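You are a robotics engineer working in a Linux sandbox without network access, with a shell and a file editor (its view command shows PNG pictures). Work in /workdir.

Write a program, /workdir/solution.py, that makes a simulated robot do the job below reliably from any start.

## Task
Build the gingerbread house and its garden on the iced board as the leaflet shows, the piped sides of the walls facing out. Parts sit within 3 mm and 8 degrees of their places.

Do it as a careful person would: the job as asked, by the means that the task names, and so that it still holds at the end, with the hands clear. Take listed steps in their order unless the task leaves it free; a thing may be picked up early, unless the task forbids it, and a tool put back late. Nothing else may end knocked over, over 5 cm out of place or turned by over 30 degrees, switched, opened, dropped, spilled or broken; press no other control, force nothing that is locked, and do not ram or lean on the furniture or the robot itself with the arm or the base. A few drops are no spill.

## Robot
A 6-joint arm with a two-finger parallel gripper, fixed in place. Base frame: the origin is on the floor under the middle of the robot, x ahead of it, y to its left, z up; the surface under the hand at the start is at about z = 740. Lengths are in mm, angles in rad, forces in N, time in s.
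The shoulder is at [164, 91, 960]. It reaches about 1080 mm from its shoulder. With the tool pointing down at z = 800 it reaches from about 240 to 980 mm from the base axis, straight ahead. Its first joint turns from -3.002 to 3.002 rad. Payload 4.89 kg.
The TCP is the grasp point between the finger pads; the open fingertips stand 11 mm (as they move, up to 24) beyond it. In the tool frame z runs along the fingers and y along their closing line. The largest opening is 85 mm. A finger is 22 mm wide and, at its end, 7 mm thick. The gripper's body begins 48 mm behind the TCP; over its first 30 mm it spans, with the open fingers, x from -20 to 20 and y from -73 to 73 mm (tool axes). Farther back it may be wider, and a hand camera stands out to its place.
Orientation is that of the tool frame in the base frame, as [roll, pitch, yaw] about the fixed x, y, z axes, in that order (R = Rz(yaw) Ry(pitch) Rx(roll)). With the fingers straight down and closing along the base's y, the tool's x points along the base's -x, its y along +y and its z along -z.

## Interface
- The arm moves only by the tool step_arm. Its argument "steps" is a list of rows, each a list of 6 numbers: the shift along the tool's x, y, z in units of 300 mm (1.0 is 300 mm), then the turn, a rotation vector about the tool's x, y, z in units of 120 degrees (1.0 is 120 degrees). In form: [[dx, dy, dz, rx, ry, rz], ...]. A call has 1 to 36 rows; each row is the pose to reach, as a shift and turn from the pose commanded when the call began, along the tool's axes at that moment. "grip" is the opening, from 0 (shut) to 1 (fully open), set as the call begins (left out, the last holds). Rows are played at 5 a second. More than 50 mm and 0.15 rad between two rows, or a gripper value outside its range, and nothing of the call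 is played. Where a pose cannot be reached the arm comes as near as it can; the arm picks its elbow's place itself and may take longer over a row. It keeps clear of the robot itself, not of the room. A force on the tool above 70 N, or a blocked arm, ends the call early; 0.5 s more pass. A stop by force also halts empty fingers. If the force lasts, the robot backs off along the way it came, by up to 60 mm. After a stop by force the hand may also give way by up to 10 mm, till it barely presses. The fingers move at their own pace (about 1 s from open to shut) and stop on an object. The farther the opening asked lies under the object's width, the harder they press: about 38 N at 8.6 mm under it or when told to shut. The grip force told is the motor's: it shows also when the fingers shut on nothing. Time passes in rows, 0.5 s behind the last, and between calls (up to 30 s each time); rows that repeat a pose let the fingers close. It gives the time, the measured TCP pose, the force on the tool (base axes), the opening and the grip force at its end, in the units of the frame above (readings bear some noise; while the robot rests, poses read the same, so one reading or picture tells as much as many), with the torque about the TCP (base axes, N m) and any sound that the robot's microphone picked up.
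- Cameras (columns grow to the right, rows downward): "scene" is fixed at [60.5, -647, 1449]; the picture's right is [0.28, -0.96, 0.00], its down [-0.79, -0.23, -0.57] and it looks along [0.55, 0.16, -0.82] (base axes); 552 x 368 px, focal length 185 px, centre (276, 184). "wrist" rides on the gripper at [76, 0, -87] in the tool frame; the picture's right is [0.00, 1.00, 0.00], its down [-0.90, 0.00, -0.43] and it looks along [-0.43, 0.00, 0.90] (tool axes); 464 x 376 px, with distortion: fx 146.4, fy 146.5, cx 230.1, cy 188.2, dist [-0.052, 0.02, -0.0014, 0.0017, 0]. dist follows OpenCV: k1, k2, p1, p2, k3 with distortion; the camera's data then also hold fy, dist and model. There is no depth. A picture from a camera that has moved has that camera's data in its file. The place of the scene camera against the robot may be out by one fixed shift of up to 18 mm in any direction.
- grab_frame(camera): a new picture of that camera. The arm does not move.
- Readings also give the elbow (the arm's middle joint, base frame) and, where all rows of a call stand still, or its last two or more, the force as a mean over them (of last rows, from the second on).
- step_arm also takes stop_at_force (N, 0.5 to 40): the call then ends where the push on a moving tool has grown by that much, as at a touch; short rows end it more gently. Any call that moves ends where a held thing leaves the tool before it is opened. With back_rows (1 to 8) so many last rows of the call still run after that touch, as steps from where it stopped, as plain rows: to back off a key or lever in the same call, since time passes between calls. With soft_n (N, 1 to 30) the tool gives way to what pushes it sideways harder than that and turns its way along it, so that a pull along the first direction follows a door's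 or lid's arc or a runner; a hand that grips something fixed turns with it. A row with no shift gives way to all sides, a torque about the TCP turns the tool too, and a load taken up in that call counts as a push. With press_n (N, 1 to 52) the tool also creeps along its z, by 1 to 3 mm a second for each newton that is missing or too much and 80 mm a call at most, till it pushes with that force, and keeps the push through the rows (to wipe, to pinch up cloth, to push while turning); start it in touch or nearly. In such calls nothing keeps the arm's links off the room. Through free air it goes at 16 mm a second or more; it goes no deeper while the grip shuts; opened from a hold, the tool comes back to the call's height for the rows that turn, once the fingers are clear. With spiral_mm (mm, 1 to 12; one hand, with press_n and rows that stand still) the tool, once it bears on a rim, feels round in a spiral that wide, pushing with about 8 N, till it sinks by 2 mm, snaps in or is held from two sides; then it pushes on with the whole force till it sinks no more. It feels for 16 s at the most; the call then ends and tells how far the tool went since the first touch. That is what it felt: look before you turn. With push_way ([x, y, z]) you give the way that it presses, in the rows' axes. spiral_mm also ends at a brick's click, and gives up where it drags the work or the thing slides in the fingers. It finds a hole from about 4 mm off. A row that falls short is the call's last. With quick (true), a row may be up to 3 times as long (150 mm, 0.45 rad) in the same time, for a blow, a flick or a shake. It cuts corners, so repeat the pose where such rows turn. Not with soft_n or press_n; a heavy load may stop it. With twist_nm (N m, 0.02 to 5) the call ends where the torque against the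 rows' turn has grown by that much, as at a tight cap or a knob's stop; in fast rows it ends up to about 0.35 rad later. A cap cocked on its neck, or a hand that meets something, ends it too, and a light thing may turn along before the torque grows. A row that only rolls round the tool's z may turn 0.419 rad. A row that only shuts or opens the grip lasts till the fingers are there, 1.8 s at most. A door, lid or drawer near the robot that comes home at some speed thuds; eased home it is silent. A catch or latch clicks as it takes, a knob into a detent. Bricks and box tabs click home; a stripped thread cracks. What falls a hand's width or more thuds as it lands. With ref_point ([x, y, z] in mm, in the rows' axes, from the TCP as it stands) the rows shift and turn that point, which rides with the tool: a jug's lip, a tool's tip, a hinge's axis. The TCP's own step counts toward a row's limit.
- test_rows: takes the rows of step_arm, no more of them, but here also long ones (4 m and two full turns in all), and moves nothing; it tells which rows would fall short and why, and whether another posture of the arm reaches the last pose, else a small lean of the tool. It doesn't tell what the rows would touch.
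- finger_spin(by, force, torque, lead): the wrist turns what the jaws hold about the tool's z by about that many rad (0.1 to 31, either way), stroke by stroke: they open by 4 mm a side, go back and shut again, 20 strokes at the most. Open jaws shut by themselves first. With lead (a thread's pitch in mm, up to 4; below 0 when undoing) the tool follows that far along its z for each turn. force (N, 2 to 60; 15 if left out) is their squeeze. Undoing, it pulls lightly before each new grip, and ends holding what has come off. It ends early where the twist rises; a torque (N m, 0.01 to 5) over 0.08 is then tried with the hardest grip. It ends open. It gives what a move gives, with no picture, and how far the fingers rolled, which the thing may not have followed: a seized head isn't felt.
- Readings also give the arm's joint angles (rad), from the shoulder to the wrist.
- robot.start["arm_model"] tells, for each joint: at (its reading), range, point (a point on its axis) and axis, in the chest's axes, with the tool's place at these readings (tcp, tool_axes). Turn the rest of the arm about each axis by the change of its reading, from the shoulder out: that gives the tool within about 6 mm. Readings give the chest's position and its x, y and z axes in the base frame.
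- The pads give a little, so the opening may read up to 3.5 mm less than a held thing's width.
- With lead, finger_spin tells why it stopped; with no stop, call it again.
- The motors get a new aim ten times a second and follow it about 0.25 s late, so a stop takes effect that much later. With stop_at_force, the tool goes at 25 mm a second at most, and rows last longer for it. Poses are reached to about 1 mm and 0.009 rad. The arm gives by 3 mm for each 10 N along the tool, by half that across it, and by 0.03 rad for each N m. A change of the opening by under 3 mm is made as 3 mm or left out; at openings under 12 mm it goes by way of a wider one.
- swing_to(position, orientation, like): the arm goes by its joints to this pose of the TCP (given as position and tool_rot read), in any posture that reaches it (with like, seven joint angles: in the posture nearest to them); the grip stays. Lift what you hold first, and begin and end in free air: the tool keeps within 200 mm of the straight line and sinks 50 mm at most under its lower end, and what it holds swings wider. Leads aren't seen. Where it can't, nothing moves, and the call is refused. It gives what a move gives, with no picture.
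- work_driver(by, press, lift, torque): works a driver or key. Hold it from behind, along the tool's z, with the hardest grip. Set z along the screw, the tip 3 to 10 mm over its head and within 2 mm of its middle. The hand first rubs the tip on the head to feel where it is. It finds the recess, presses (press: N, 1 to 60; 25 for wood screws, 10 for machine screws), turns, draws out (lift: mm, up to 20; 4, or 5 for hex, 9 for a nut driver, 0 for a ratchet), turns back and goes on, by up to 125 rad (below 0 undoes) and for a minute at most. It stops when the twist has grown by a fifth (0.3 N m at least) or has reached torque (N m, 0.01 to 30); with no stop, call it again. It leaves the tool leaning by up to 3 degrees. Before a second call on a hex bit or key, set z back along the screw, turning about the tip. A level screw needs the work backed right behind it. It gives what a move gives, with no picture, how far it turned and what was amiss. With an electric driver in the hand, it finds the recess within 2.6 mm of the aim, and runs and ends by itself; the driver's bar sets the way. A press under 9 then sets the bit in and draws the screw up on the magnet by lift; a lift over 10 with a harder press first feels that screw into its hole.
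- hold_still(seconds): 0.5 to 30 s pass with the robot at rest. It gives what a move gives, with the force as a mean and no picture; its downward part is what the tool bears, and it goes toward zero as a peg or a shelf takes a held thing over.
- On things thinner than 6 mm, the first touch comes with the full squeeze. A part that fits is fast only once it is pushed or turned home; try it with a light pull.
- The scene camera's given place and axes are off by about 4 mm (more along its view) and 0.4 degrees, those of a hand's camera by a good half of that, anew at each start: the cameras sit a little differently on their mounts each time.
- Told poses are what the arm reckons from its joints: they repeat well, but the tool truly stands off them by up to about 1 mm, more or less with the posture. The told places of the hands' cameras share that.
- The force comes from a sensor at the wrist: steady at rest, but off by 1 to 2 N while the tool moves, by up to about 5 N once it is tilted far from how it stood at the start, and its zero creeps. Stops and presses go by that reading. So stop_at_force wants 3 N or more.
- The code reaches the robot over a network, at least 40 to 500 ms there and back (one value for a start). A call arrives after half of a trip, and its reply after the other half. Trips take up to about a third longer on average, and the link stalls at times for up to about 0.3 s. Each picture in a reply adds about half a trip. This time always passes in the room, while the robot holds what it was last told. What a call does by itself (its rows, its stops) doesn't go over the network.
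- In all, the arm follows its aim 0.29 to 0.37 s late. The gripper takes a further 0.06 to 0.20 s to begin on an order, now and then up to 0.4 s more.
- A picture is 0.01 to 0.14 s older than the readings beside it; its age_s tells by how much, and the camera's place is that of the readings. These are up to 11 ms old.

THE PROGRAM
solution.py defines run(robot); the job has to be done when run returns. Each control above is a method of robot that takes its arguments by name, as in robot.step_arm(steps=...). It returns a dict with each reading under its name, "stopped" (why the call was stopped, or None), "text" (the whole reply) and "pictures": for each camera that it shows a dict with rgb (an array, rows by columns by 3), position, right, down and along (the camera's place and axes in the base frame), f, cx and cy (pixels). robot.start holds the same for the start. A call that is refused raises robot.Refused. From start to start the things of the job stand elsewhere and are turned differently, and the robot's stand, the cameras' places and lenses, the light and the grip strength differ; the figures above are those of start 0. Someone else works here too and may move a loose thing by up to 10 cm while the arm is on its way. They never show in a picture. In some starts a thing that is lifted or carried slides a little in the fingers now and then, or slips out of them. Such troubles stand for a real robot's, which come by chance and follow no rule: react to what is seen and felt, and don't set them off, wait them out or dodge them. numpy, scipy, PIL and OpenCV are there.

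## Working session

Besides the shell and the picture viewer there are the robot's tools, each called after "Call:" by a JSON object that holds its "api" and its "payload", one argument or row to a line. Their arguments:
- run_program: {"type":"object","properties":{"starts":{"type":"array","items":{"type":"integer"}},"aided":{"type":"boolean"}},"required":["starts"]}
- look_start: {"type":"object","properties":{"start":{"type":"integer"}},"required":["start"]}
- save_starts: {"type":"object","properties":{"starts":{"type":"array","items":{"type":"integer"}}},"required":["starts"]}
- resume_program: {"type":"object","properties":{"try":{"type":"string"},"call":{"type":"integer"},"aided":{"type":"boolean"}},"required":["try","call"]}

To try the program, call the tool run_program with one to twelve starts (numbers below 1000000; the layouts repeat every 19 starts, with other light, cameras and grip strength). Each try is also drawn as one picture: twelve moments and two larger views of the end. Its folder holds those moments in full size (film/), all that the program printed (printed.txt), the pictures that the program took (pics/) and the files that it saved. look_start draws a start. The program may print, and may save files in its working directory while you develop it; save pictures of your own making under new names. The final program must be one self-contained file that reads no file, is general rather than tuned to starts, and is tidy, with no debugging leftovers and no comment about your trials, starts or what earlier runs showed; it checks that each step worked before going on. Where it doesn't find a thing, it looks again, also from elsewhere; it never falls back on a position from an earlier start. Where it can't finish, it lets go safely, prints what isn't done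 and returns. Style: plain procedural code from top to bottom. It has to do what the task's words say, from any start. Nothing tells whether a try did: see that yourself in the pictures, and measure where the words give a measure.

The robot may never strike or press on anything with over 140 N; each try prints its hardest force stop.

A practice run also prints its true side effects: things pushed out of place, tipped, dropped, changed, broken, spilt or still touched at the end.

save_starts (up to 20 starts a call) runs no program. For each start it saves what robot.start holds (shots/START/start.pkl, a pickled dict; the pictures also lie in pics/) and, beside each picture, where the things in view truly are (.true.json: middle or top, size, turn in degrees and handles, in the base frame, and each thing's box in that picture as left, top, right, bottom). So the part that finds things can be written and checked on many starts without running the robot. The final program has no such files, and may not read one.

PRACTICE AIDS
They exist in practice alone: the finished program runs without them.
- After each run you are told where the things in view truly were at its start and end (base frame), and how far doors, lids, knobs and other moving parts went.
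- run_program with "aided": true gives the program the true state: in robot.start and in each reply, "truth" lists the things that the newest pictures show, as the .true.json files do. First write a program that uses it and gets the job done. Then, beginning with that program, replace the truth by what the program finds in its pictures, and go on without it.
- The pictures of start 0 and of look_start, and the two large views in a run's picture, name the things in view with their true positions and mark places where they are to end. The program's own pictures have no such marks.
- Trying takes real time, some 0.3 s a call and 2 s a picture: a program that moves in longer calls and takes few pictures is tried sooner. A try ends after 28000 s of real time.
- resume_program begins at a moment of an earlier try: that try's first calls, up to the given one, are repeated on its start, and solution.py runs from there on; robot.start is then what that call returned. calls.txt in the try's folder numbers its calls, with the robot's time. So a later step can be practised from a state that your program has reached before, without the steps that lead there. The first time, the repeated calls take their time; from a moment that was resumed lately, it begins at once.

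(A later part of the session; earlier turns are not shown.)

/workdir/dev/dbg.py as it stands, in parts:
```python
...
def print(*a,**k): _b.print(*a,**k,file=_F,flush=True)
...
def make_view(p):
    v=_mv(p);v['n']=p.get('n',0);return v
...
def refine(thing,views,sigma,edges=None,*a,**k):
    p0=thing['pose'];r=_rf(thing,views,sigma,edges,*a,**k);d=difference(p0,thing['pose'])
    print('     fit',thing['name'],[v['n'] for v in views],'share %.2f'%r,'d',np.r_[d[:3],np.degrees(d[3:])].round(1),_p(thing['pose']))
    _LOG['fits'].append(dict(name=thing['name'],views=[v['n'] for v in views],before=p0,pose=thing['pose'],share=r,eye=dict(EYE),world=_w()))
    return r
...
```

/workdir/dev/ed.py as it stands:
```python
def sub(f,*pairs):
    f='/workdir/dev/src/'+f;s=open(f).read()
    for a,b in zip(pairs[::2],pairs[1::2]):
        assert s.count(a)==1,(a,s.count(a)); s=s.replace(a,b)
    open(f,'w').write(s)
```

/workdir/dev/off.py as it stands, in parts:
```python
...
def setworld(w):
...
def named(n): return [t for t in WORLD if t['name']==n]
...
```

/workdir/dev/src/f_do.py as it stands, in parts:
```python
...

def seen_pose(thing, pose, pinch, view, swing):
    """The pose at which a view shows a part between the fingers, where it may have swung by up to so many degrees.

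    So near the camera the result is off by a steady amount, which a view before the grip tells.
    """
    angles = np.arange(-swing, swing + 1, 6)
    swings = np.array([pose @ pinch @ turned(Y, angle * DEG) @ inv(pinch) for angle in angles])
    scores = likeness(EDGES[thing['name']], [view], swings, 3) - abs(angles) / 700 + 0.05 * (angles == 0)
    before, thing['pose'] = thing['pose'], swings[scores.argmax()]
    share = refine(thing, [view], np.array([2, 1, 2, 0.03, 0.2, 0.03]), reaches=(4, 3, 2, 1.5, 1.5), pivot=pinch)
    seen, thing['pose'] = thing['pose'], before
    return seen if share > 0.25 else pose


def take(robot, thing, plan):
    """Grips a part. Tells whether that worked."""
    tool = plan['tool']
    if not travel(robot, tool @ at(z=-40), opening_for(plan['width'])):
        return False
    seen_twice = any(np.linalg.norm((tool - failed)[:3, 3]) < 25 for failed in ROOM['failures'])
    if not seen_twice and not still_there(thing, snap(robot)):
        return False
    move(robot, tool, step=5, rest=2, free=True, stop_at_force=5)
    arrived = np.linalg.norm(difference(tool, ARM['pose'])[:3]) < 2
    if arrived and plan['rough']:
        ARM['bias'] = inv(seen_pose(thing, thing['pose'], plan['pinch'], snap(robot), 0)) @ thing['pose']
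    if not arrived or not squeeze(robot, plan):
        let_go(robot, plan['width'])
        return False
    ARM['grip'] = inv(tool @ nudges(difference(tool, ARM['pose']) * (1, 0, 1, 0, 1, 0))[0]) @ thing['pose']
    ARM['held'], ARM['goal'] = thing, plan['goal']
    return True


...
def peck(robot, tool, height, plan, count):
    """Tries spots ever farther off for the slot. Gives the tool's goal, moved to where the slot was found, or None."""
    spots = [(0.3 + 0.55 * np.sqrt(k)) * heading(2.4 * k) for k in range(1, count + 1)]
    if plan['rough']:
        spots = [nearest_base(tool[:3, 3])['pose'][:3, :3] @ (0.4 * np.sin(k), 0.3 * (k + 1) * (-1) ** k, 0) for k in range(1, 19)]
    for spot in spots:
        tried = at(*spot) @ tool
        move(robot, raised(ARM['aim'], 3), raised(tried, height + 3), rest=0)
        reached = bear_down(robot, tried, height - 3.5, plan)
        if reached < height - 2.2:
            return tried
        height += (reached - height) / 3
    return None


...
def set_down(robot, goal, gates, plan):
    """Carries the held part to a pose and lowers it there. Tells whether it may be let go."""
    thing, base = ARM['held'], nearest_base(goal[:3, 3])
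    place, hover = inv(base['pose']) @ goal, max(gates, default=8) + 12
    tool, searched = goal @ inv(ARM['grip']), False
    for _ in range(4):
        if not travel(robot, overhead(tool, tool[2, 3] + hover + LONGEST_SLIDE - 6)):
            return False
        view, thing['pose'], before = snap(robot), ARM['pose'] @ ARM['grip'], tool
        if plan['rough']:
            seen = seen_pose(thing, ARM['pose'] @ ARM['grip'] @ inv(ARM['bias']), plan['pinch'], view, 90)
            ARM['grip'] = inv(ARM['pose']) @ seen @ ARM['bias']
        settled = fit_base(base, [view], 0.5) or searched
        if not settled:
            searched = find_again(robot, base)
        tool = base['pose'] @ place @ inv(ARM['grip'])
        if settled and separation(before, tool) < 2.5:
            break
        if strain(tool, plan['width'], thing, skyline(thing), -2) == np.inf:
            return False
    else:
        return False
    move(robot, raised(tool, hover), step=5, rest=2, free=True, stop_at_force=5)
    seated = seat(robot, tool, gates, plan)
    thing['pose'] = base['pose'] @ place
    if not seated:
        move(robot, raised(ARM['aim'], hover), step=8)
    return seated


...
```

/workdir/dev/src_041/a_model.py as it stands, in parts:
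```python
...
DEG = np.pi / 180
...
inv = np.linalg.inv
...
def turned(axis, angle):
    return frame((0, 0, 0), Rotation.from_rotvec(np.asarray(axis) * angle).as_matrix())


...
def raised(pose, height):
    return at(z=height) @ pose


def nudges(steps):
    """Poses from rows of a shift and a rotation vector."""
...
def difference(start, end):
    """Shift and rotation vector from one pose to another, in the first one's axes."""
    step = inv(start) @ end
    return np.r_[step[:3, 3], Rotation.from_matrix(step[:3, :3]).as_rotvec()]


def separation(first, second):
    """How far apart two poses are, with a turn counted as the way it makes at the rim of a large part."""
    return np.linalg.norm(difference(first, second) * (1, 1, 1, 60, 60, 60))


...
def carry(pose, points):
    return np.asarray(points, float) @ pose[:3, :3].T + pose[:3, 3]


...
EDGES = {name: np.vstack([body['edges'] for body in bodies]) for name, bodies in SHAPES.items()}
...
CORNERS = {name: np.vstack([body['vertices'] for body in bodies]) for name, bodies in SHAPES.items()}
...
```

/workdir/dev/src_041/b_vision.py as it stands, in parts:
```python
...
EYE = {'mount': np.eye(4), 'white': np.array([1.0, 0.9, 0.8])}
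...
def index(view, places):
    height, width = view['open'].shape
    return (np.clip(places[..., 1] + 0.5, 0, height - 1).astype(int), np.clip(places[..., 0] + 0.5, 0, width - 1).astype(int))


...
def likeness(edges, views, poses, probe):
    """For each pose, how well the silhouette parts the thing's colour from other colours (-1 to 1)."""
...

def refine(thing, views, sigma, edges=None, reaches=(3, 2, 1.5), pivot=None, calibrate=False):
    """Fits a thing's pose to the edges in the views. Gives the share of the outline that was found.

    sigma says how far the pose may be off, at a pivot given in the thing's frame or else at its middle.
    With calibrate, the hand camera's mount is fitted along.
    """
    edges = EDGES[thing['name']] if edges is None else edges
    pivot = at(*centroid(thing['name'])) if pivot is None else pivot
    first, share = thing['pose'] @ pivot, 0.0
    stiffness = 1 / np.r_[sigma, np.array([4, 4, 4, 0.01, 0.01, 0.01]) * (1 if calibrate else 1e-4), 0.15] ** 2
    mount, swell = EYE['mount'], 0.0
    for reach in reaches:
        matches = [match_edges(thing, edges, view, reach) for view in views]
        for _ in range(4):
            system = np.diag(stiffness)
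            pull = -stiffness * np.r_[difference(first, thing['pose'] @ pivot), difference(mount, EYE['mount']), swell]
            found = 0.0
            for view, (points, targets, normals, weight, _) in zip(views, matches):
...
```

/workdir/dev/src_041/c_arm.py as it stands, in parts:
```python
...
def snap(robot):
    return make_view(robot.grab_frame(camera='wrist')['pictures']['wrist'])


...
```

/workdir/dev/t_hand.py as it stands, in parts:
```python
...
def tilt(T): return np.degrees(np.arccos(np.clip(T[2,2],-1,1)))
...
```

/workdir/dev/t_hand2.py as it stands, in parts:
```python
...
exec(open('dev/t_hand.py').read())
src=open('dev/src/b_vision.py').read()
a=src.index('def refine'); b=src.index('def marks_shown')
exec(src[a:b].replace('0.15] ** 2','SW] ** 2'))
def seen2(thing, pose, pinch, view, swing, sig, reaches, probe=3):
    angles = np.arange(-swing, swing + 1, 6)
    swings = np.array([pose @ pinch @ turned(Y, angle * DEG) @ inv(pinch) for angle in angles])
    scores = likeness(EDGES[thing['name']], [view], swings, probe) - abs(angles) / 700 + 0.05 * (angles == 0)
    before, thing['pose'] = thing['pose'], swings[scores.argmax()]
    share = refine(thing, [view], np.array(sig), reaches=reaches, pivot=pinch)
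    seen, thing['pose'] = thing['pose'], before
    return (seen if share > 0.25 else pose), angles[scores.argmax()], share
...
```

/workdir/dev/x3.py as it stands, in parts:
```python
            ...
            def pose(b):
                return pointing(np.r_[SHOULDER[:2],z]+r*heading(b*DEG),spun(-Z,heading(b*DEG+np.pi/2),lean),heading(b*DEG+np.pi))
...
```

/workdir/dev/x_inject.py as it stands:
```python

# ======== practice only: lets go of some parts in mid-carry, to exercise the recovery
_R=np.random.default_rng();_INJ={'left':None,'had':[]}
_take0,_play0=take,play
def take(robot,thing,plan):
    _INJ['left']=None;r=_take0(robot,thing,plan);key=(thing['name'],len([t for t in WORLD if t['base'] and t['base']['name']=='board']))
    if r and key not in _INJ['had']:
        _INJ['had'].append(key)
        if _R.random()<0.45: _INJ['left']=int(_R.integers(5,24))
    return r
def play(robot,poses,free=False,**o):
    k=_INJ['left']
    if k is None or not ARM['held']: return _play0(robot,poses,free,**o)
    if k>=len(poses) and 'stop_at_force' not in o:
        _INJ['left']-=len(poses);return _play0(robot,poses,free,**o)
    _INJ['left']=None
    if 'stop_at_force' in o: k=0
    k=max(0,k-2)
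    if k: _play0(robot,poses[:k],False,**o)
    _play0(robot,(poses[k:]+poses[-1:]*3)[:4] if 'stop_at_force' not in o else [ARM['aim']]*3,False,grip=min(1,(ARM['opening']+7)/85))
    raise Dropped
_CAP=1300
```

View /workdir/m.png

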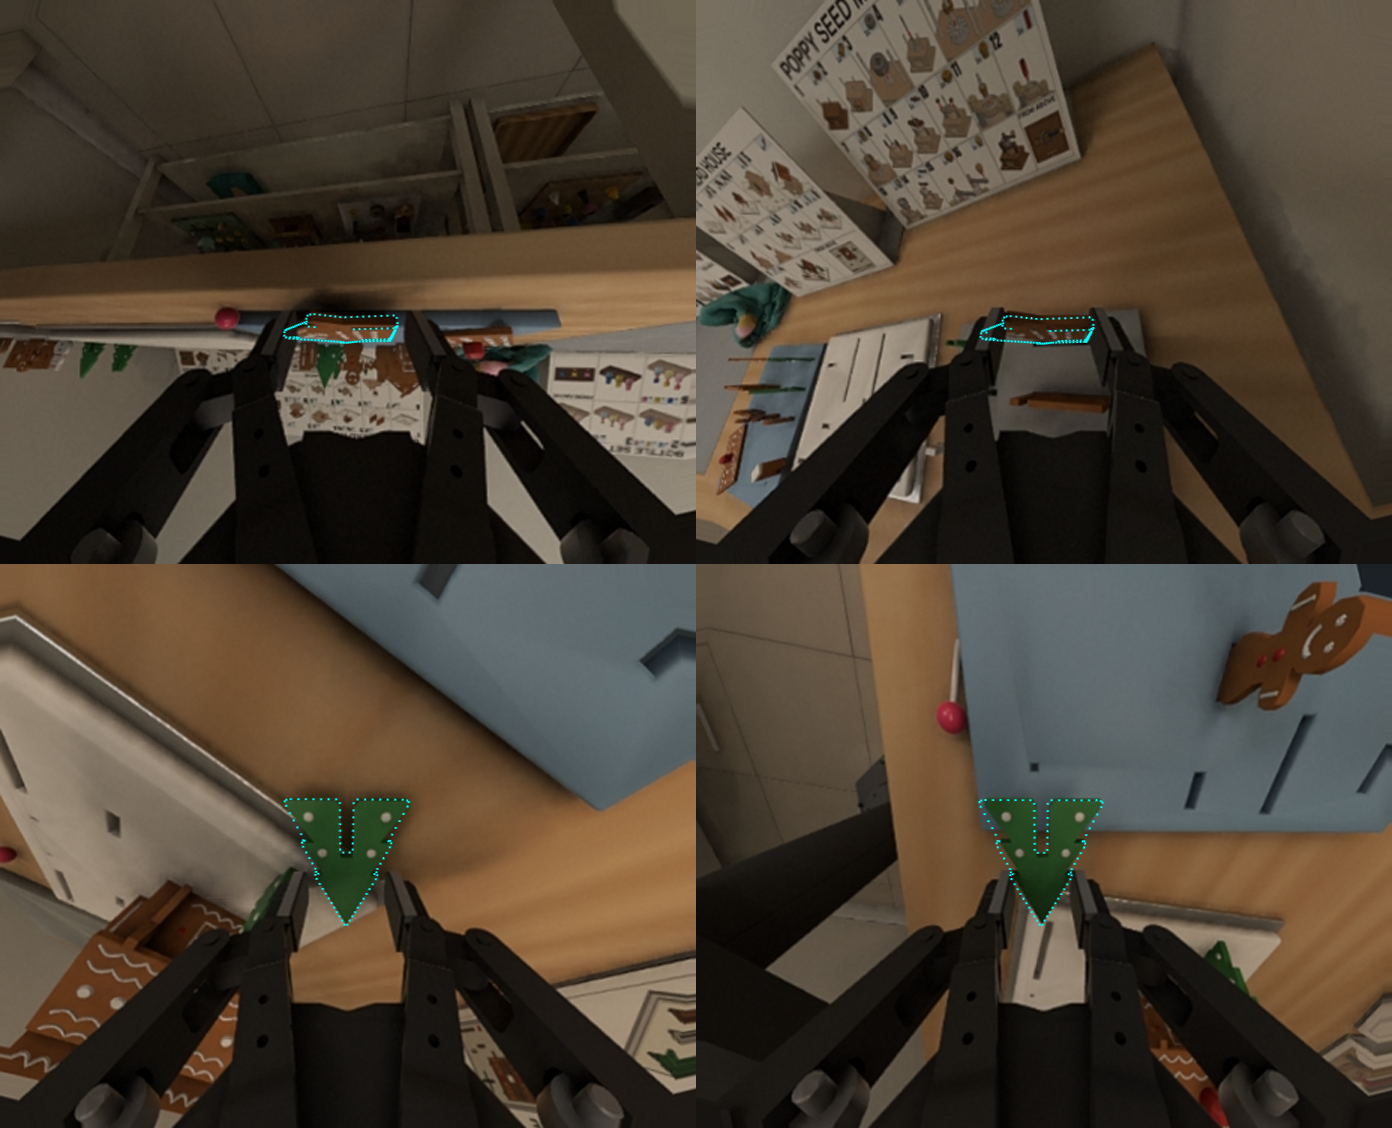

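```bash
cd /workdir && cat > dev/t_hand3.py <<'EOF'
s=open('dev/t_hand2.py').read(); exec(s[:s.index("def seen2")])
SW=.6
def fit(thing,pose,pinch,view,sig):
    before,thing['pose']=thing['pose'],pose
    share=refine(thing,[view],np.array(sig),pivot=pinch)
    seen,thing['pose']=thing['pose'],before
    return seen,share,likeness(EDGES[thing['name']],[view],seen[None],2)[0]
for d in D:
    EYE.update(d['eye']); pl=d['plan']; name=d['name']; m=(CORNERS[name].min(0)+CORNERS[name].max(0))/2; pinch=pl['pinch']
    setworld(d['wpre']); t=min(named(name),key=lambda t:separation(t['pose'],d['pose']))
    vpre=make_view(d['pre']); v=make_view(d['post'])
    e,sh0,l0=fit(t,t['pose'],pinch,vpre,[.5,1,.5,.01,.03,.01]); bias=inv(e if sh0>.25 else t['pose'])@t['pose']
    grip=inv(pl['tool']@nudges(difference(pl['tool'],d['tpre'])*(1,0,1,0,1,0))[0])@t['pose']
    setworld(d['wpost']); t=min([t for t in named(name) if not t['base']],key=lambda t:min(separation(t['pose'],d['pose']),separation(t['pose'],d['nom'])))
    t['pose']=nom=d['tpost']@grip; pose=nom@inv(bias)
    angles=np.arange(-90,91,6); swings=np.array([pose@pinch@turned(Y,a*DEG)@inv(pinch) for a in angles])
    best=swings[(likeness(EDGES[name],[v],swings,3)-abs(angles)/700).argmax()]
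    s='%s %4d %-8s w%3d pre %.2f %.2f'%(d['run'][:3]+d['run'][-3:],d['n'],d['name'][:8],d['plan']['width'],sh0,l0)
    for p,sig in ((pose,[.5,1,.5,.01,.003,.01]),(best,[.5,1,.5,.01,.2,.01])):
        e,sh,l=fit(t,p,pinch,v,sig); est=e@bias; tr=d['truth']
        s+=' | sw %3.0f dt %3.0f e %4.1f share %.2f like %.2f'%(np.degrees(difference(nom@pinch,est@pinch)[4]),tilt(est)-tr.get('tilt',0),np.linalg.norm(carry(est,m)-tr['centre']),sh,l)
    print(s)
EOF
python dev/t_hand3.py
```

```text
039267   80 window g w 63 pre 0.82 0.86 | sw  -0 dt  -2 e  2.7 share 0.52 like 0.69 | sw  -2 dt  -0 e  2.4 share 0.55 like 0.74
039267  104 window g w 53 pre 0.13 0.01 | sw  -0 dt   0 e  3.5 share 0.36 like 0.14 | sw -18 dt  -0 e 14.2 share 0.48 like 0.09
039267  130 window g w 63 pre 0.73 0.88 | sw   0 dt  -2 e  1.5 share 0.54 like 0.69 | sw  -1 dt  -1 e  1.5 share 0.59 like 0.71
039267  154 window g w 53 pre 0.07 0.05 | sw  -0 dt   0 e  2.4 share 0.47 like 0.19 | sw -18 dt  -0 e 16.1 share 0.27 like 0.11
039274   76 window g w 63 pre 0.85 0.89 | sw  -0 dt  -1 e  0.9 share 0.47 like 0.69 | sw  -3 dt   2 e  2.5 share 0.54 like 0.82
039274  102 window g w 53 pre 0.27 0.27 | sw   0 dt  -1 e  1.4 share 0.69 like 0.47 | sw   1 dt  -1 e  2.4 share 0.69 like 0.38
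039274  332 wall     w 66 pre 0.87 0.78 | sw  -0 dt  -0 e  0.4 share 0.85 like 0.56 | sw  -0 dt  -0 e  0.4 share 0.85 like 0.57
039274  352 wall     w 66 pre 0.82 0.71 | sw  -0 dt   0 e  0.8 share 0.91 like 0.76 | sw  -0 dt   0 e  1.0 share 0.91 like 0.76
039274  440 snowman  w 20 pre 0.79 0.64 | sw  -0 dt   0 e  2.7 share 0.66 like 0.61 | sw  -1 dt  -1 e  2.6 share 0.68 like 0.61
039274  461 snowman  w 20 pre 0.05 -0.04 | sw   0 dt  -2 e  3.1 share 0.56 like 0.11 | sw   3 dt   1 e  3.5 share 0.58 like 0.11
040267  597 man      w 19 pre 0.63 0.57 | sw  -0 dt   0 e  1.2 share 0.46 like 0.11 | sw -10 dt  -9 e  3.5 share 0.17 like 0.08
040267  618 man      w 42 pre 0.58 0.71 | sw   0 dt  -0 e  1.9 share 0.57 like 0.48 | sw  -6 dt   5 e  1.6 share 0.56 like 0.56
040267  649 man      w 42 pre 0.58 0.71 | sw  -0 dt  -2 e  2.2 share 0.66 like 0.52 | sw  -2 dt  -0 e  2.3 share 0.66 like 0.54
040271  757 door     w 24 pre 0.71 0.46 | sw  -0 dt   0 e  1.2 share 0.61 like 0.52 | sw  -0 dt   1 e  1.2 share 0.66 like 0.49
040271  777 door     w 24 pre 0.74 0.71 | sw   0 dt   0 e  0.8 share 0.47 like 0.34 | sw   1 dt   1 e  0.7 share 0.49 like 0.32
040274  144 window g w 63 pre 0.71 0.43 | sw   0 dt  -0 e  0.5 share 0.72 like 0.45 | sw   2 dt  -1 e  1.7 share 0.71 like 0.45
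040274  171 window g w 53 pre 0.74 0.72 | sw   0 dt   0 e  1.8 share 0.63 like 0.49 | sw   0 dt   0 e  1.8 share 0.63 like 0.49
040274  784 forked t w 70 pre 0.54 0.23 | sw   0 dt   0 e  2.0 share 0.52 like 0.42 | sw   1 dt   0 e  2.0 share 0.51 like 0.41
040274  807 forked t w 35 pre 0.60 0.65 | sw  -0 dt   0 e  0.5 share 0.48 like 0.36 | sw  -1 dt   1 e  0.5 share 0.50 like 0.36
040274  877 forked t w 70 pre 0.66 0.34 | sw   0 dt  -2 e  1.9 share 0.51 like 0.49 | sw  -3 dt  -2 e  2.0 share 0.41 like 0.52
040274  899 forked t w 35 pre 0.59 0.64 | sw  -0 dt   0 e  0.2 share 0.55 like 0.32 | sw  -0 dt   0 e  0.2 share 0.57 like 0.32
040274 1037 forked t w 70 pre 0.36 0.44 | sw   0 dt  -2 e  2.7 share 0.48 like 0.44 | sw  -5 dt  -2 e  3.0 share 0.34 like 0.49
040274 1060 forked t w 35 pre 0.61 0.69 | sw  -0 dt   0 e  1.0 share 0.50 like 0.32 | sw  -2 dt   2 e  1.1 share 0.48 like 0.24
040274 1158 forked t w 35 pre 0.59 0.70 | sw   0 dt   0 e  0.4 share 0.39 like 0.35 | sw  -0 dt   0 e  0.4 share 0.38 like 0.35
040274 1188 forked t w 35 pre 0.62 0.72 | sw  -0 dt   0 e  0.1 share 0.50 like 0.38 | sw  -1 dt   1 e  0.3 share 0.51 like 0.39
042266  292 doorway  w 63 pre 0.42 0.14 | sw  -0 dt   0 e  2.8 share 0.48 like 0.35 | sw  -1 dt   0 e  3.0 share 0.28 like 0.29
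042266  364 doorway  w 63 pre 0.32 0.11 | sw   0 dt   1 e  2.7 share 0.54 like 0.37 | sw   2 dt  -0 e  3.1 share 0.55 like 0.39
042266  389 doorway  w 53 pre 0.70 0.63 | sw  -0 dt   1 e  9.2 share 0.24 like 0.13 | sw  -8 dt   0 e  1.1 share 0.58 like 0.44
042269 1028 snowman  w 63 pre 0.71 0.45 | sw   0 dt  -4 e  2.0 share 0.50 like 0.56 | sw   2 dt  -4 e  2.0 share 0.51 like 0.57
042269 1052 snowman  w 20 pre 0.90 0.77 | sw  -0 dt  -0 e  3.6 share 0.50 like 0.35 | sw  -2 dt   0 e  3.7 share 0.50 like 0.40
042274  200 door     w 24 pre 0.75 0.71 | sw  -0 dt  -0 e  0.9 share 0.46 like 0.36 | sw  -0 dt  -1 e  0.8 share 0.46 like 0.36
042274  222 door     w 24 pre 0.69 0.74 | sw   0 dt  -0 e  0.8 share 0.51 like 0.41 | sw   3 dt   1 e  0.9 share 0.57 like 0.54
044269   38 roof     w 65 pre 0.76 0.72 | sw   0 dt  -1 e  0.9 share 0.85 like 0.69 | sw   1 dt  -1 e  0.9 share 0.88 like 0.63
044269   63 roof     w 66 pre 0.40 0.48 | sw  -0 dt   0 e  1.7 share 0.83 like 0.40 | sw  -1 dt   1 e  2.2 share 0.82 like 0.41
045286  696 man      w 19 pre 0.64 0.63 | sw   0 dt   0 e  1.1 share 0.42 like 0.23 | sw   0 dt   0 e  1.1 share 0.42 like 0.23
045286  717 man      w 42 pre 0.61 0.73 | sw   0 dt   0 e  0.9 share 0.66 like 0.47 | sw   1 dt   1 e  1.0 share 0.66 like 0.46
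045286  757 man      w 42 pre 0.62 0.60 | sw   0 dt   0 e  1.8 share 0.70 like 0.45 | sw  -0 dt   0 e  1.8 share 0.70 like 0.45
045286 1104 fence    w 80 pre 0.71 0.45 | sw   0 dt   0 e  0.2 share 0.73 like 0.29 | sw   2 dt   2 e  0.3 share 0.71 like 0.28
045291  270 door     w 24 pre 0.77 0.69 | sw  -0 dt  -2 e  1.7 share 0.75 like 0.54 | sw  -1 dt  -1 e  1.6 share 0.70 like 0.55
045291  290 door     w 24 pre 0.79 0.67 | sw   0 dt   0 e  1.3 share 0.55 like 0.44 | sw   2 dt   1 e  1.2 share 0.54 like 0.46
045291  328 door     w 24 pre 0.74 0.73 | sw   0 dt   0 e  3.0 share 0.39 like 0.54 | sw  11 dt  11 e  3.9 share 0.67 like 0.53
045291  474 ridge    w 37 pre 0.79 0.59 | sw  -0 dt  -0 e  1.3 share 0.74 like 0.62 | sw  -1 dt  -0 e  1.2 share 0.72 like 0.63
045291  496 ridge    w 37 pre 0.81 0.56 | sw  -0 dt   1 e  0.8 share 0.68 like 0.54 | sw  -0 dt   1 e  0.8 share 0.69 like 0.55
045291  681 pointed  w 35 pre 0.68 0.86 | sw   0 dt  -0 e  1.4 share 0.49 like 0.67 | sw  18 dt -18 e  2.1 share 0.60 like 0.78
045291  719 pointed  w 60 pre 0.76 0.76 | sw  -0 dt   0 e  1.3 share 0.61 like 0.64 | sw -14 dt  14 e  8.8 share 0.63 like 0.66
045291  740 pointed  w 35 pre 0.73 0.71 | sw   0 dt   0 e  1.4 share 0.53 like 0.46 | sw   1 dt   1 e  1.2 share 0.55 like 0.44
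045291  838 pointed  w 35 pre 0.73 0.71 | sw   0 dt   0 e  0.7 share 0.55 like 0.48 | sw   1 dt   1 e  1.0 share 0.58 like 0.47
045291  925 pointed  w 35 pre 0.69 0.72 | sw   0 dt   0 e  1.4 share 0.52 like 0.41 | sw   0 dt   0 e  1.3 share 0.52 like 0.42
045291 1004 pointed  w 35 pre 0.77 0.76 | sw   0 dt   0 e  1.0 share 0.54 like 0.45 | sw   2 dt   2 e  0.6 share 0.54 like 0.46
045291 1098 pointed  w 35 pre 0.72 0.75 | sw  -0 dt  -1 e  1.5 share 0.55 like 0.47 | sw  -2 dt   1 e  1.2 share 0.54 like 0.48
045291 1199 pointed  w 35 pre 0.65 0.50 | sw   0 dt  -0 e  1.2 share 0.59 like 0.52 | sw   0 dt  -0 e  1.1 share 0.63 like 0.53
045291 1220 pointed  w 35 pre 0.75 0.73 | sw  -0 dt  -1 e  1.9 share 0.48 like 0.51 | sw  -3 dt   2 e  1.8 share 0.43 like 0.49
045296  345 wall     w 66 pre 0.75 0.67 | sw  -0 dt  -0 e  0.7 share 0.86 like 0.70 | sw  -1 dt  -0 e  1.2 share 0.85 like 0.73
045296  367 wall     w 66 pre 0.90 0.67 | sw  -0 dt  -1 e  0.7 share 0.76 like 0.69 | sw  -0 dt  -1 e  0.7 share 0.76 like 0.69
045296  632 pointed  w 35 pre 0.69 0.67 | sw  -0 dt -13 e  1.6 share 0.19 like 0.17 | sw -13 dt  -0 e  1.1 share 0.61 like 0.38
045296  685 pointed  w 35 pre 0.65 0.34 | sw   0 dt  -0 e  1.7 share 0.71 like 0.39 | sw   1 dt   0 e  1.5 share 0.68 like 0.39
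045296  784 pointed  w 35 pre 0.72 0.79 | sw   0 dt  18 e  1.4 share 0.46 like 0.49 | sw  24 dt  -6 e  0.1 share 0.74 like 0.72
045296  807 pointed  w 35 pre 0.59 0.66 | sw   0 dt  -4 e  2.0 share 0.35 like 0.44 | sw   3 dt  -2 e  2.1 share 0.36 like 0.47
045296 1115 snowman  w 20 pre 0.60 0.66 | sw  -0 dt  -0 e  2.7 share 0.45 like 0.41 | sw  -1 dt  -1 e  2.5 share 0.42 like 0.41
```

```bash
cd /workdir && cat > /tmp/e.py <<'EOF'
exec(open('dev/ed.py').read())
s=open('dev/src/f_do.py').read()
a=s.index('def seen_pose'); b=s.index('def take(')
sub('f_do.py', s[a:b], '''def fit_in_hand(thing, pose, pinch, view, swing):
    """Fits a part between the fingers to a view, from a pose that is off by a swing of about so much. Gives the pose and its likeness.

    So near the camera the result is off by a steady amount, which a view before the grip tells.
    """
    before, thing['pose'] = thing['pose'], pose
    share = refine(thing, [view], np.array([0.5, 1, 0.5, 0.01, swing, 0.01]), pivot=pinch, blur=0.6)
    seen, thing['pose'] = thing['pose'] if share > 0.25 else pose, before
    return seen, likeness(EDGES[thing['name']], [view], seen[None], 2)[0]


def seen_pose(thing, pose, pinch, view):
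    """The pose at which a view shows a held part. It counts as swung about the pinch only where that fits clearly better."""
    angles = np.arange(-90, 91, 6)
    swings = np.array([pose @ pinch @ turned(Y, angle * DEG) @ inv(pinch) for angle in angles])
    scores = likeness(EDGES[thing['name']], [view], swings, 3) - abs(angles) / 700
    still, still_likeness = fit_in_hand(thing, pose, pinch, view, 0.003)
    swung, swung_likeness = fit_in_hand(thing, swings[scores.argmax()], pinch, view, 0.2)
    return swung if swung_likeness > still_likeness + 0.16 else still


''',
"inv(seen_pose(thing, thing['pose'], plan['pinch'], snap(robot), 0)) @ thing['pose']","inv(fit_in_hand(thing, thing['pose'], plan['pinch'], snap(robot), 0.03)[0]) @ thing['pose']",
"plan['pinch'], view, 90)","plan['pinch'], view)",
"raised(tried, height + 3), rest=0)","raised(tried, height + 3), rest=2 * plan['rough'], free=plan['rough'])")
sub('b_vision.py',"pivot=None, calibrate=False):","pivot=None, calibrate=False, blur=0.15):",
"    With calibrate, the hand camera's mount is fitted along.\n","    With calibrate, the hand camera's mount is fitted along. blur says by how many pixels the whole outline may seem swollen.\n",
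"(1 if calibrate else 1e-4), 0.15] ** 2","(1 if calibrate else 1e-4), blur] ** 2")
EOF
python /tmp/e.py && cat dev/src/d_find.py; grep -n "seen_pose\|refine" dev/dbg.py dev/x_inject.py
```

```text
# ---------------------------------------------------------------- finding the board and the racks

# How far a pose may be off: on the table, anywhere, and standing in a slot.
FLAT = np.array([1, 1, 1e-4, 1e-6, 1e-6, 0.01])
FREE = np.array([1, 1, 1, 0.05, 0.05, 0.05])
IN_SLOT = np.array([1.5, 0.6, 0.1, 0.04, 0.002, 0.01])


def flat_poses(centre, radius, step, yaws):
    span = np.arange(-radius, radius + 1, step)
    x, y, yaw = (a.ravel() for a in np.meshgrid(span, span, yaws))
    return nudges(np.c_[centre[0] + x, centre[1] + y, TABLE + 0 * x, 0 * x, 0 * x, yaw][np.hypot(x, y) <= radius])


def fit_base(base, views, doubt):
    """Fits the board by its slots, a rack also by its outline and what stands in it. Tells whether it is there."""
    edges, before = SLOT_EDGES[base['name']], base['pose']
    if base['name'] != 'board':
        edges = np.vstack([edges, edges_with_riders(base)])
    if refine(base, views, FLAT * doubt, edges) > 0.25:
        return True
    put(base, before)
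    return False


def search_base(base, views, centre, radius):
    """Looks for the board or a rack around a point. Tells whether it is there."""
    poses, before = flat_poses(centre, radius, 14, np.arange(45) * 8 * DEG), base['pose']
    for other in bases():
        if other is not base:
            poses = poses[np.linalg.norm(poses[:, :2, 3] - other['pose'][:2, 3], axis=1) > 230]
    edges = edges_with_riders(base)
    if base['name'] == 'board':
        edges = np.vstack([edges, SLOT_EDGES['board']])
    pose = search(edges, views, poses, FLAT * 7, 14)[0]
    turns = np.array([pose @ at(yaw=k * np.pi / 2) for k in range(4)])
    pose, score = max((search(edges, views, turn @ nudges(RANDOM.normal(size=(300, 6)) * FLAT * 4), FLAT * 3, 4, 8)
                       for turn in turns), key=lambda result: result[1])
    put(base, pose)
    if score > 0.12 and fit_base(base, views, 5):
        return True
    put(base, before)
    return False


def look_over(robot, spot):
    """A wide view of the table around a spot, from high up on the robot's side."""
    return look(robot, np.r_[spot[:2], TABLE + 400] - 90 * heading(bearing(spot)), bearing(spot) + np.pi)


def find_again(robot, base):
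    """Looks from high up for a rack or the board that is not where it was. Tells whether it was found."""
    return search_base(base, [look_over(robot, base['pose'][:3, 3])], base['pose'][:3, 3], 140)


def find_board(robot):
    """Finds the board, and learns from it the camera's true mount and the colour of white."""
    board = new_thing('board', at())
    scene = make_view(robot.start['pictures']['scene'])
    guess = search(SHAPES['board'][0]['edges'], [scene], flat_poses(SHOULDER, 900, 30, np.arange(12) * 15 * DEG),
                   FLAT * 14, 25, 60)[0]
    ahead = bearing(ARM['pose'][:3, 3])
    for spot in [guess[:3, 3]] + [SHOULDER + 620 * heading(ahead + turn * DEG) for turn in (0, -35, 35, -70, 70)]:
        overview = look_over(robot, spot)
        if not search_base(board, [overview], spot, 260):
            continue
        icing = carry(board['pose'], RANDOM.uniform((-130, -100, BOARD_TOP), (130, 100, BOARD_TOP), (500, 3)))
        white = np.median(overview['rgb'][index(overview, project(overview, icing))], 0)
        EYE['white'], EYE['mount'] = white / white[0], np.eye(4)
        overview['maps'] = colour_maps(overview['rgb'])
        centre, views = board['pose'][:3, 3], []
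        for turn, height in ((140, 190), (80, 260), (20, 190), (290, 190), (230, 260), (185, 190)):
            azimuth = bearing(centre) + turn * DEG
            views.append(look(robot, centre + Z * height + 20 * heading(azimuth), azimuth))
        if refine(board, views, FLAT * 10, SLOT_EDGES['board'], (5, 4, 3, 2, 1.5, 1.5), calibrate=True) > 0.6:
            return board, [overview] + views
    raise Failed('the board was not found')


def find_rack(robot, name, board, views):
    """Finds a rack with the plates in it, and adds the pictures taken of it to the views."""
    rack = new_thing(name, at(z=TABLE))
    for part, (x, y) in RACK_SLOTS[name].items():
        new_thing(part, at(x, y, TABLE + RACK_TOP - SLOT_DEPTH), rack)
    centre = board['pose'][:3, 3]
    for turn in (None, -30, 30, 0):
        wide = views[0] if turn is None else look_over(robot, SHOULDER + 640 * heading(bearing(centre) + turn * DEG))
        if search_base(rack, [wide], centre, 520):
            near = [look(robot, carry(rack['pose'], (x, y, 260)), yaw_of(rack['pose'])) for x, y in ((110, -70), (-30, -20))]
            if fit_base(rack, near, 5):
                views += near
                return
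    raise Failed(f'the {name} was not found')


def fence_off_wall():
    """Marks off the end of the table beyond the first rack, where a wall may stand."""
    first, second = (rack['pose'][:3, 3] for rack in racks())
    ROOM['along'] = unit(first - second)
    ROOM['wall'] = (first + second) / 2 @ ROOM['along'] + 615


def fence_off_leaflet():
    """Marks off the table: the leaflet may begin right behind the farthest thing, the edge is a little before the racks."""
    first, second = (rack['pose'][:3, 3] for rack in racks())
    away = unit(np.cross(Z, second - first))
    ROOM['away'] = away * np.sign(away @ (first - SHOULDER))
    ROOM['front'] = min((corners_of(base) @ ROOM['away']).min() for base in bases()) - 80
    ROOM['leaflet'] = max((corners_of(thing) @ ROOM['away']).max() for thing in WORLD) + 35


# ---------------------------------------------------------------- finding the parts

def colour_mask(view, name):
    """Where a view has a part's colour. The snowman shows as a pale spot, on the icing by its red marks."""
    maps = view['maps']
    if name != 'snowman':
        return maps[SHAPES[name][0]['colour']] > 0.5
    pale, red = (cv2.morphologyEx(maps[colour], cv2.MORPH_TOPHAT, np.ones((size, size), np.uint8))
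                 for colour, size in ((WHITE, 31), (REDDISH, 7)))
    icing = cv2.blur(np.float32(render(view, bases())[1] == WHITE), (5, 5))
    return (red > 0.5) & (icing > 0.99) | (pale > 0.7) & (maps[GREY] > 0.5) & (icing < 0.01)


def resting_attitudes(name):
    """The ways a part lies on a level top, apart from turns about the vertical."""
    if name in PLATES:
        return [turned(X, np.pi / 2), turned(X, -np.pi / 2)]
    if name == 'chimney':
        return [at()] + [turned(axis, np.pi / 2) for axis in (X, -X, Y, -Y)]
    return [at()] if name == 'roof' else [turned(X, 80.2 * DEG)]


def unexplained(view, thing):
    """The view with all known parts but this one masked out."""
    known = render(view, [other for other in WORLD if other is not thing and other['name'] not in SLOTS])[1] >= 0
    return {**view, 'open': view['open'] & (cv2.dilate(known.astype(np.uint8), np.ones((5, 5), np.uint8)) == 0)}


def patches(view, name):
    """Patches that a part could account for, by colour and size: the middle's pixel and place of each."""
    sizes = np.sort(np.ptp(CORNERS[name], axis=0))
    least = 4 if name == 'snowman' else 0.04 * sizes[1] * sizes[2]
    mask = (colour_mask(view, name) & view['open']).astype(np.uint8)
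    _, _, stats, middles = cv2.connectedComponentsWithStats(cv2.morphologyEx(mask, cv2.MORPH_CLOSE, np.ones((5, 5), np.uint8)))
    found = []
    for stat, middle in zip(stats[1:], middles[1:]):
        point = at_height(view, middle, TABLE + 22)
        area = stat[4] * (carry(inv(camera(view)), point)[2] / view['lens'][0, 0]) ** 2
        in_range = point @ ROOM['away'] > ROOM['front'] and (name not in PLATES or ground(point) == TABLE)
        if least < area < 3 * sizes[1] * sizes[2] and in_range and np.linalg.norm(point - nearest_base(point)['pose'][:3, 3]) < 400:
            found.append((middle, point))
    return found


def likely_poses(name, view, pixel, count=16000):
    """Random poses that put a part at a pixel, most of them resting on what is under it."""
    resting = np.array(resting_attitudes(name))
    poses = nudges(np.c_[np.zeros((count, 5)), RANDOM.uniform(-np.pi, np.pi, count)]) @ resting[RANDOM.integers(len(resting), size=count)]
    tumbled = RANDOM.random(count) < 0.65
    poses[tumbled, :3, :3] = Rotation.from_quat(RANDOM.normal(size=(tumbled.sum(), 4))).as_matrix()
    lift = -(poses[:, 2, :3] @ (CORNERS[name] - centroid(name)).T).min(1)
    lift += tumbled * (RANDOM.random(count) < 0.3) * RANDOM.uniform(-10, 120, count)
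    eye, point = camera(view)[:3, 3], at_height(view, pixel, TABLE + 22)
    scatter = RANDOM.normal(size=(count, 3)) * (1, 1, 0) * RANDOM.uniform(2, 11, (count, 1))
    heights = support_heights(point + scatter) + lift
    middles = eye + (point - eye) * ((heights - eye[2]) / (point[2] - eye[2]))[:, None] + scatter
    poses[:, :3, 3] = middles - poses[:, :3, :3] @ centroid(name)
    return poses


def sightings(name, views, thing=None):
    """Poses at which a part of this kind seems to lie, the likeliest first; near the thing, if one is given."""
    views = [unexplained(view, thing) for view in views]
    edges = SHAPES[name][0]['edges'] if name == 'lollipop' else EDGES[name]
    seeds = sorted(((np.linalg.norm(point - camera(view)[:3, 3]), pixel, point, view)
                    for view in views for pixel, point in patches(view, name)), key=lambda seed: seed[0])
    tried, found = [], []
    for _, pixel, point, view in seeds:
        far_off = thing and np.linalg.norm((point - middle_of(thing))[:2]) > 80
        if far_off or len(tried) > 11 or any(np.linalg.norm(point - other) < 12 for other in tried):
            continue
        tried.append(point)
        witnesses = [other for other in views if other is view or other['open'][index(other, project(other, point))]]
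        witnesses = views if thing else sorted(witnesses, key=lambda other: np.linalg.norm(camera(other)[:3, 3] - point))[:4]
        pose, score = search(edges, witnesses, likely_poses(name, view, pixel), FREE * (2.5, 2.5, 2.5, 1.6, 1.6, 1.6), 5, 40,
                             at(*centroid(name)))
        if name == 'snowman':
            score = min(score + 0.1, 2 * marks_shown(pose, witnesses))
        found.append((pose, score * len(witnesses) / (len(witnesses) + 0.3)))
    poses = [pose for pose, score in sorted(found, key=lambda result: -result[1]) if score > 0.12]
    return [pose for k, pose in enumerate(poses) if all(np.linalg.norm(pose[:3, 3] - other[:3, 3]) > 12 for other in poses[:k])]


def levelled(thing):
    """The pose of a part that lies nearly flat on the table, a rack or the board, squared up; else None."""
    name, pose = thing['name'], thing['pose'].copy()
    up = max((attitude[2, :3] for attitude in resting_attitudes(name)), key=lambda up: up @ pose[2, :3])
    if up @ pose[2, :3] < np.cos((4 if name in PLATES or name == 'roof' else 8) * DEG):
        return None
    middle = middle_of(thing)
    pose[:3, :3] = turned(np.cross(pose[:3, :3] @ up, Z), 1)[:3, :3] @ pose[:3, :3]
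    pose[:3, 3] = middle - pose[:3, :3] @ centroid(name)
    gap = carry(pose, CORNERS[name])[:, 2].min() - support_heights([middle])[0]
    return raised(pose, -gap) if -3 < gap < (4 if name == 'lollipop' else 3) else None


def fit_lollipop(lollipop, views):
    """Fits the ball, then the stick: in a hole if there is one under it, else wherever it shows."""
    ball, stick = (body['edges'] for body in SHAPES['lollipop'])
    share = refine(lollipop, views, FREE * (4, 4, 4, 1e-4, 1e-4, 1e-4), ball)
    centre = lollipop['pose'][:3, 3]
    for foot in holes():
        if np.linalg.norm(centre - foot - 41 * Z) < 7:
            seated = np.linalg.norm(centre - foot) < 43
            lollipop['pose'] = pointing(foot + 41 * unit(centre - foot) if seated else centre, centre - foot, X)
            return share
    poses = np.array([at(*centre, yaw * DEG) @ turned(X, tilt * DEG) for yaw in range(0, 360, 5) for tilt in range(35, 175, 4)])
    tips = centre - 41 * poses[:, :3, 2]
    lollipop['pose'] = search(stick, views, poses[tips[:, 2] > support_heights(tips) - 1.5], FREE * (0.1, 0.1, 0.1, 1, 1, 0), 2, 12)[0]
    share = min(share, refine(lollipop, views, FREE * (1, 1, 1, 1, 1, 1e-4)))
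    centre, axis = lollipop['pose'][:3, 3], lollipop['pose'][:3, 2]
    lollipop['pose'] = pointing(centre, axis, np.cross(Z, axis))
    return share


def holes():
    """The floors of the holes for lollipops."""
    return [carry(base['pose'], (x, y, TOPS[base['name']] - SLOT_DEPTH))
            for base in bases() for x, y, width, depth in SLOTS[base['name']] if width == depth]


def fit_loose(thing, views):
    """Fits a part whose pose is roughly known. Gives how well it fits, from 0 to 1."""
    if thing['name'] == 'lollipop':
        share = fit_lollipop(thing, views)
    else:
        share = refine(thing, views, FREE * 4, reaches=(4, 3, 2, 1.5, 1.5))
    free, level = thing['pose'], levelled(thing)
    if level is not None:
        thing['pose'] = level
        level_share = refine(thing, views, FLAT * (2, 2, 1, 1, 1, 5), pivot=inv(level) @ at(*middle_of(thing)), reaches=(2, 1.5, 1.5))
        if level_share < (0.6 if thing['name'] == 'lollipop' else 0.88) * share:
            thing['pose'] = free
        share = max(share, level_share)
    share *= 0.6 if gap_to_parts(skin_of(thing), thing) < -2.5 else 1
    return share * (ramp(marks_shown(thing['pose'], views), 0.1, 0.3) if thing['name'] == 'snowman' else coverage(thing, views))


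def look_alikes(name, pose):
    """A pose and the other one in which the part looks much the same."""
    if name in PLATES:
        return [pose, pose @ at(z=CORNERS[name][:, 2].max()) @ turned(Y, np.pi)]
    return [pose, pose @ at(yaw=np.pi / 2)] if name == 'chimney' else [pose]


def close_views(robot, thing, azimuth):
    """Two pictures of a thing; at a slant for the snowman's marks, and for what would else have the roofs behind it."""
    top = corners_of(thing)[:, 2].max()
    if thing['name'] == 'snowman' and not in_rack(thing) or thing['name'] in ('ridge', 'chimney') and top > TABLE + 115:
        return look_twice(robot, middle_of(thing), max(top + 85, TABLE + 150), azimuth, 90)
    return look_twice(robot, middle_of(thing), max(top + 130, TABLE + 175), azimuth)


def stand_in_slot(plate, views):
    """If a plate stands upright in a slot of a rack, it becomes one of that rack's plates."""
    rack = nearest_base(plate['pose'][:3, 3])
    pose = inv(rack['pose']) @ plate['pose']
    x, y, z = pose[:3, 3]
    for slot_x, slot_y, length, _ in SLOTS[rack['name']] if rack['name'] in RACK_SLOTS else []:
        if pose[2, 2] > 0.98 and abs(pose[0, 0]) > 0.997 and abs(x - slot_x) < length / 2 and np.hypot(y - slot_y, z - RACK_TOP + SLOT_DEPTH) < 3:
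            plate['base'] = rack
            plate['pose'] = rack['pose'] @ at(x, slot_y, RACK_TOP - SLOT_DEPTH, np.pi * (pose[0, 0] < 0))
            refine(plate, views, IN_SLOT, pivot=at())


def piping(plate, views, side):
    """The share of a standing plate's face, on that side along its y, that is not bare biscuit."""
    body = SHAPES[plate['name']][0]
    points = RANDOM.uniform((-60, 0, 14), (60, 0, 90), (3000, 3))
    points = carry(plate['pose'], points[body['distance'](points) < -2.9] + 3 * side * Y)
    bare = [1.0]
    for view in views:
        if carry(inv(plate['pose']), camera(view)[:3, 3])[1] * side > 25:
            seen = carry(inv(camera(view)), points)
            places = index(view, pixels(view, seen))
            bare += list(view['maps'][BROWN][places][view['open'][places] & (render(view, WORLD)[0][places] > seen[:, 2] - 8)])
    return 1 - np.mean(bare)


def face_by_piping(plate, views):
    """Turns the pose of a standing plate that is piped on one side only, if that side shows at its back."""
    if plate['name'] in PIPED and plate['pose'][2, 2] > 0.95 and piping(plate, views, 1) > piping(plate, views, -1) + 0.1:
        plate['pose'] = plate['pose'] @ at(yaw=np.pi)


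def examine(robot, name, guess):
    """Takes a close look for a part near a guessed pose. Enters it into the world and gives it, if it is there."""
    thing, views = new_thing(name, guess), []
    for turn in (90, 0):
        views += close_views(robot, thing, yaw_of(nearest_base(guess[:3, 3])['pose']) + turn * DEG)
        results = []
        for start in [guess] + [thing['pose']] * (turn == 0) + sightings(name, views, thing)[:2]:
            for thing['pose'] in look_alikes(name, start):
                results.append((fit_loose(thing, views), thing['pose']))
        score, thing['pose'] = max(results, key=lambda result: result[0])
        if name not in PLATES and score > 0.45 and (name == 'lollipop' or levelled(thing) is not None):
            return thing
    if score < 0.25:
        forget(thing)
        return None
    if name in PLATES:
        stand_in_slot(thing, views)
        face_by_piping(thing, views)
    return thing


def seek(robot, name, spot):
    """Looks for a part around a spot, then over each rack and the board. Gives it, or None."""
    yaw = yaw_of(nearest_base(spot)['pose'])
    ROOM['missing'].add(name)
    elsewhere = sorted((carry(base['pose'], (0, y, 0)) for base in bases() for y in (-150, 50)),
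                       key=lambda place: np.linalg.norm(place - spot))
    for place, turn in [(spot, 90), (spot, 0)] + [(place, 90) for place in elsewhere]:
        views = look_twice(robot, place, TABLE + 290, yaw + turn * DEG)
        for guess in sightings(name, views)[:2]:
            thing = examine(robot, name, guess)
            if thing:
                ROOM['missing'].discard(name)
                return thing
    return None


def find_loose(robot, name, count, views):
    """Enters up to count loose parts of a kind into the world: sighted in the views and confirmed from close by."""
    found = []
    for guess in sightings(name, views)[:count + 2]:
        if len(found) < count and all(np.linalg.norm(guess[:3, 3] - other['pose'][:3, 3]) > 18 for other in found):
            found += filter(None, [examine(robot, name, guess)])
    for _ in range(count - len(found)):
        seek(robot, name, carry(racks()[0]['pose'], (0, -150, 0)))


def confirm(robot, thing):
    """Looks whether a part stands in its rack or on the board as believed, and corrects its pose."""
    name, base = thing['name'], thing['base']
    azimuth = yaw_of(thing['pose'] if name in PLATES else base['pose'] @ at(yaw=np.pi / 2))
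    views = close_views(robot, thing, azimuth)
    if not fit_base(base, views, 2):
        find_again(robot, base)
        views = close_views(robot, thing, azimuth)
        fit_base(base, views, 4)
    if name == 'lollipop':
        share = fit_lollipop(thing, views)
    elif base['name'] == 'board':
        share = refine(thing, views, FREE * (1.5, 1.5, 1.5, 0.6, 0.3, 0.4))
    else:
        share = refine(thing, views, IN_SLOT, pivot=at())
    if in_rack(thing):
        face_by_piping(thing, views)
    return share > 0.2 and coverage(thing, views) > 0.4


def still_there(thing, view):
    """Tells whether a view shows a part at its believed pose, by its colour or by its outline."""
    return coverage(thing, [view]) > 0.25 or refine(thing, [view], FREE * 0.01, reaches=(1.5,)) > 0.35


def locate(robot, thing):
    """Finds a part anew: where it is believed to be, or else wherever it is. Gives it, or None."""
    name, believed = thing['name'], thing['pose']
    if thing['base'] and confirm(robot, thing):
        return thing
    forget(thing)
    return examine(robot, name, believed) or seek(robot, name, believed[:3, 3])


dev/dbg.py:32:_rf=refine
dev/dbg.py:33:def refine(thing,views,sigma,edges=None,*a,**k):
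```

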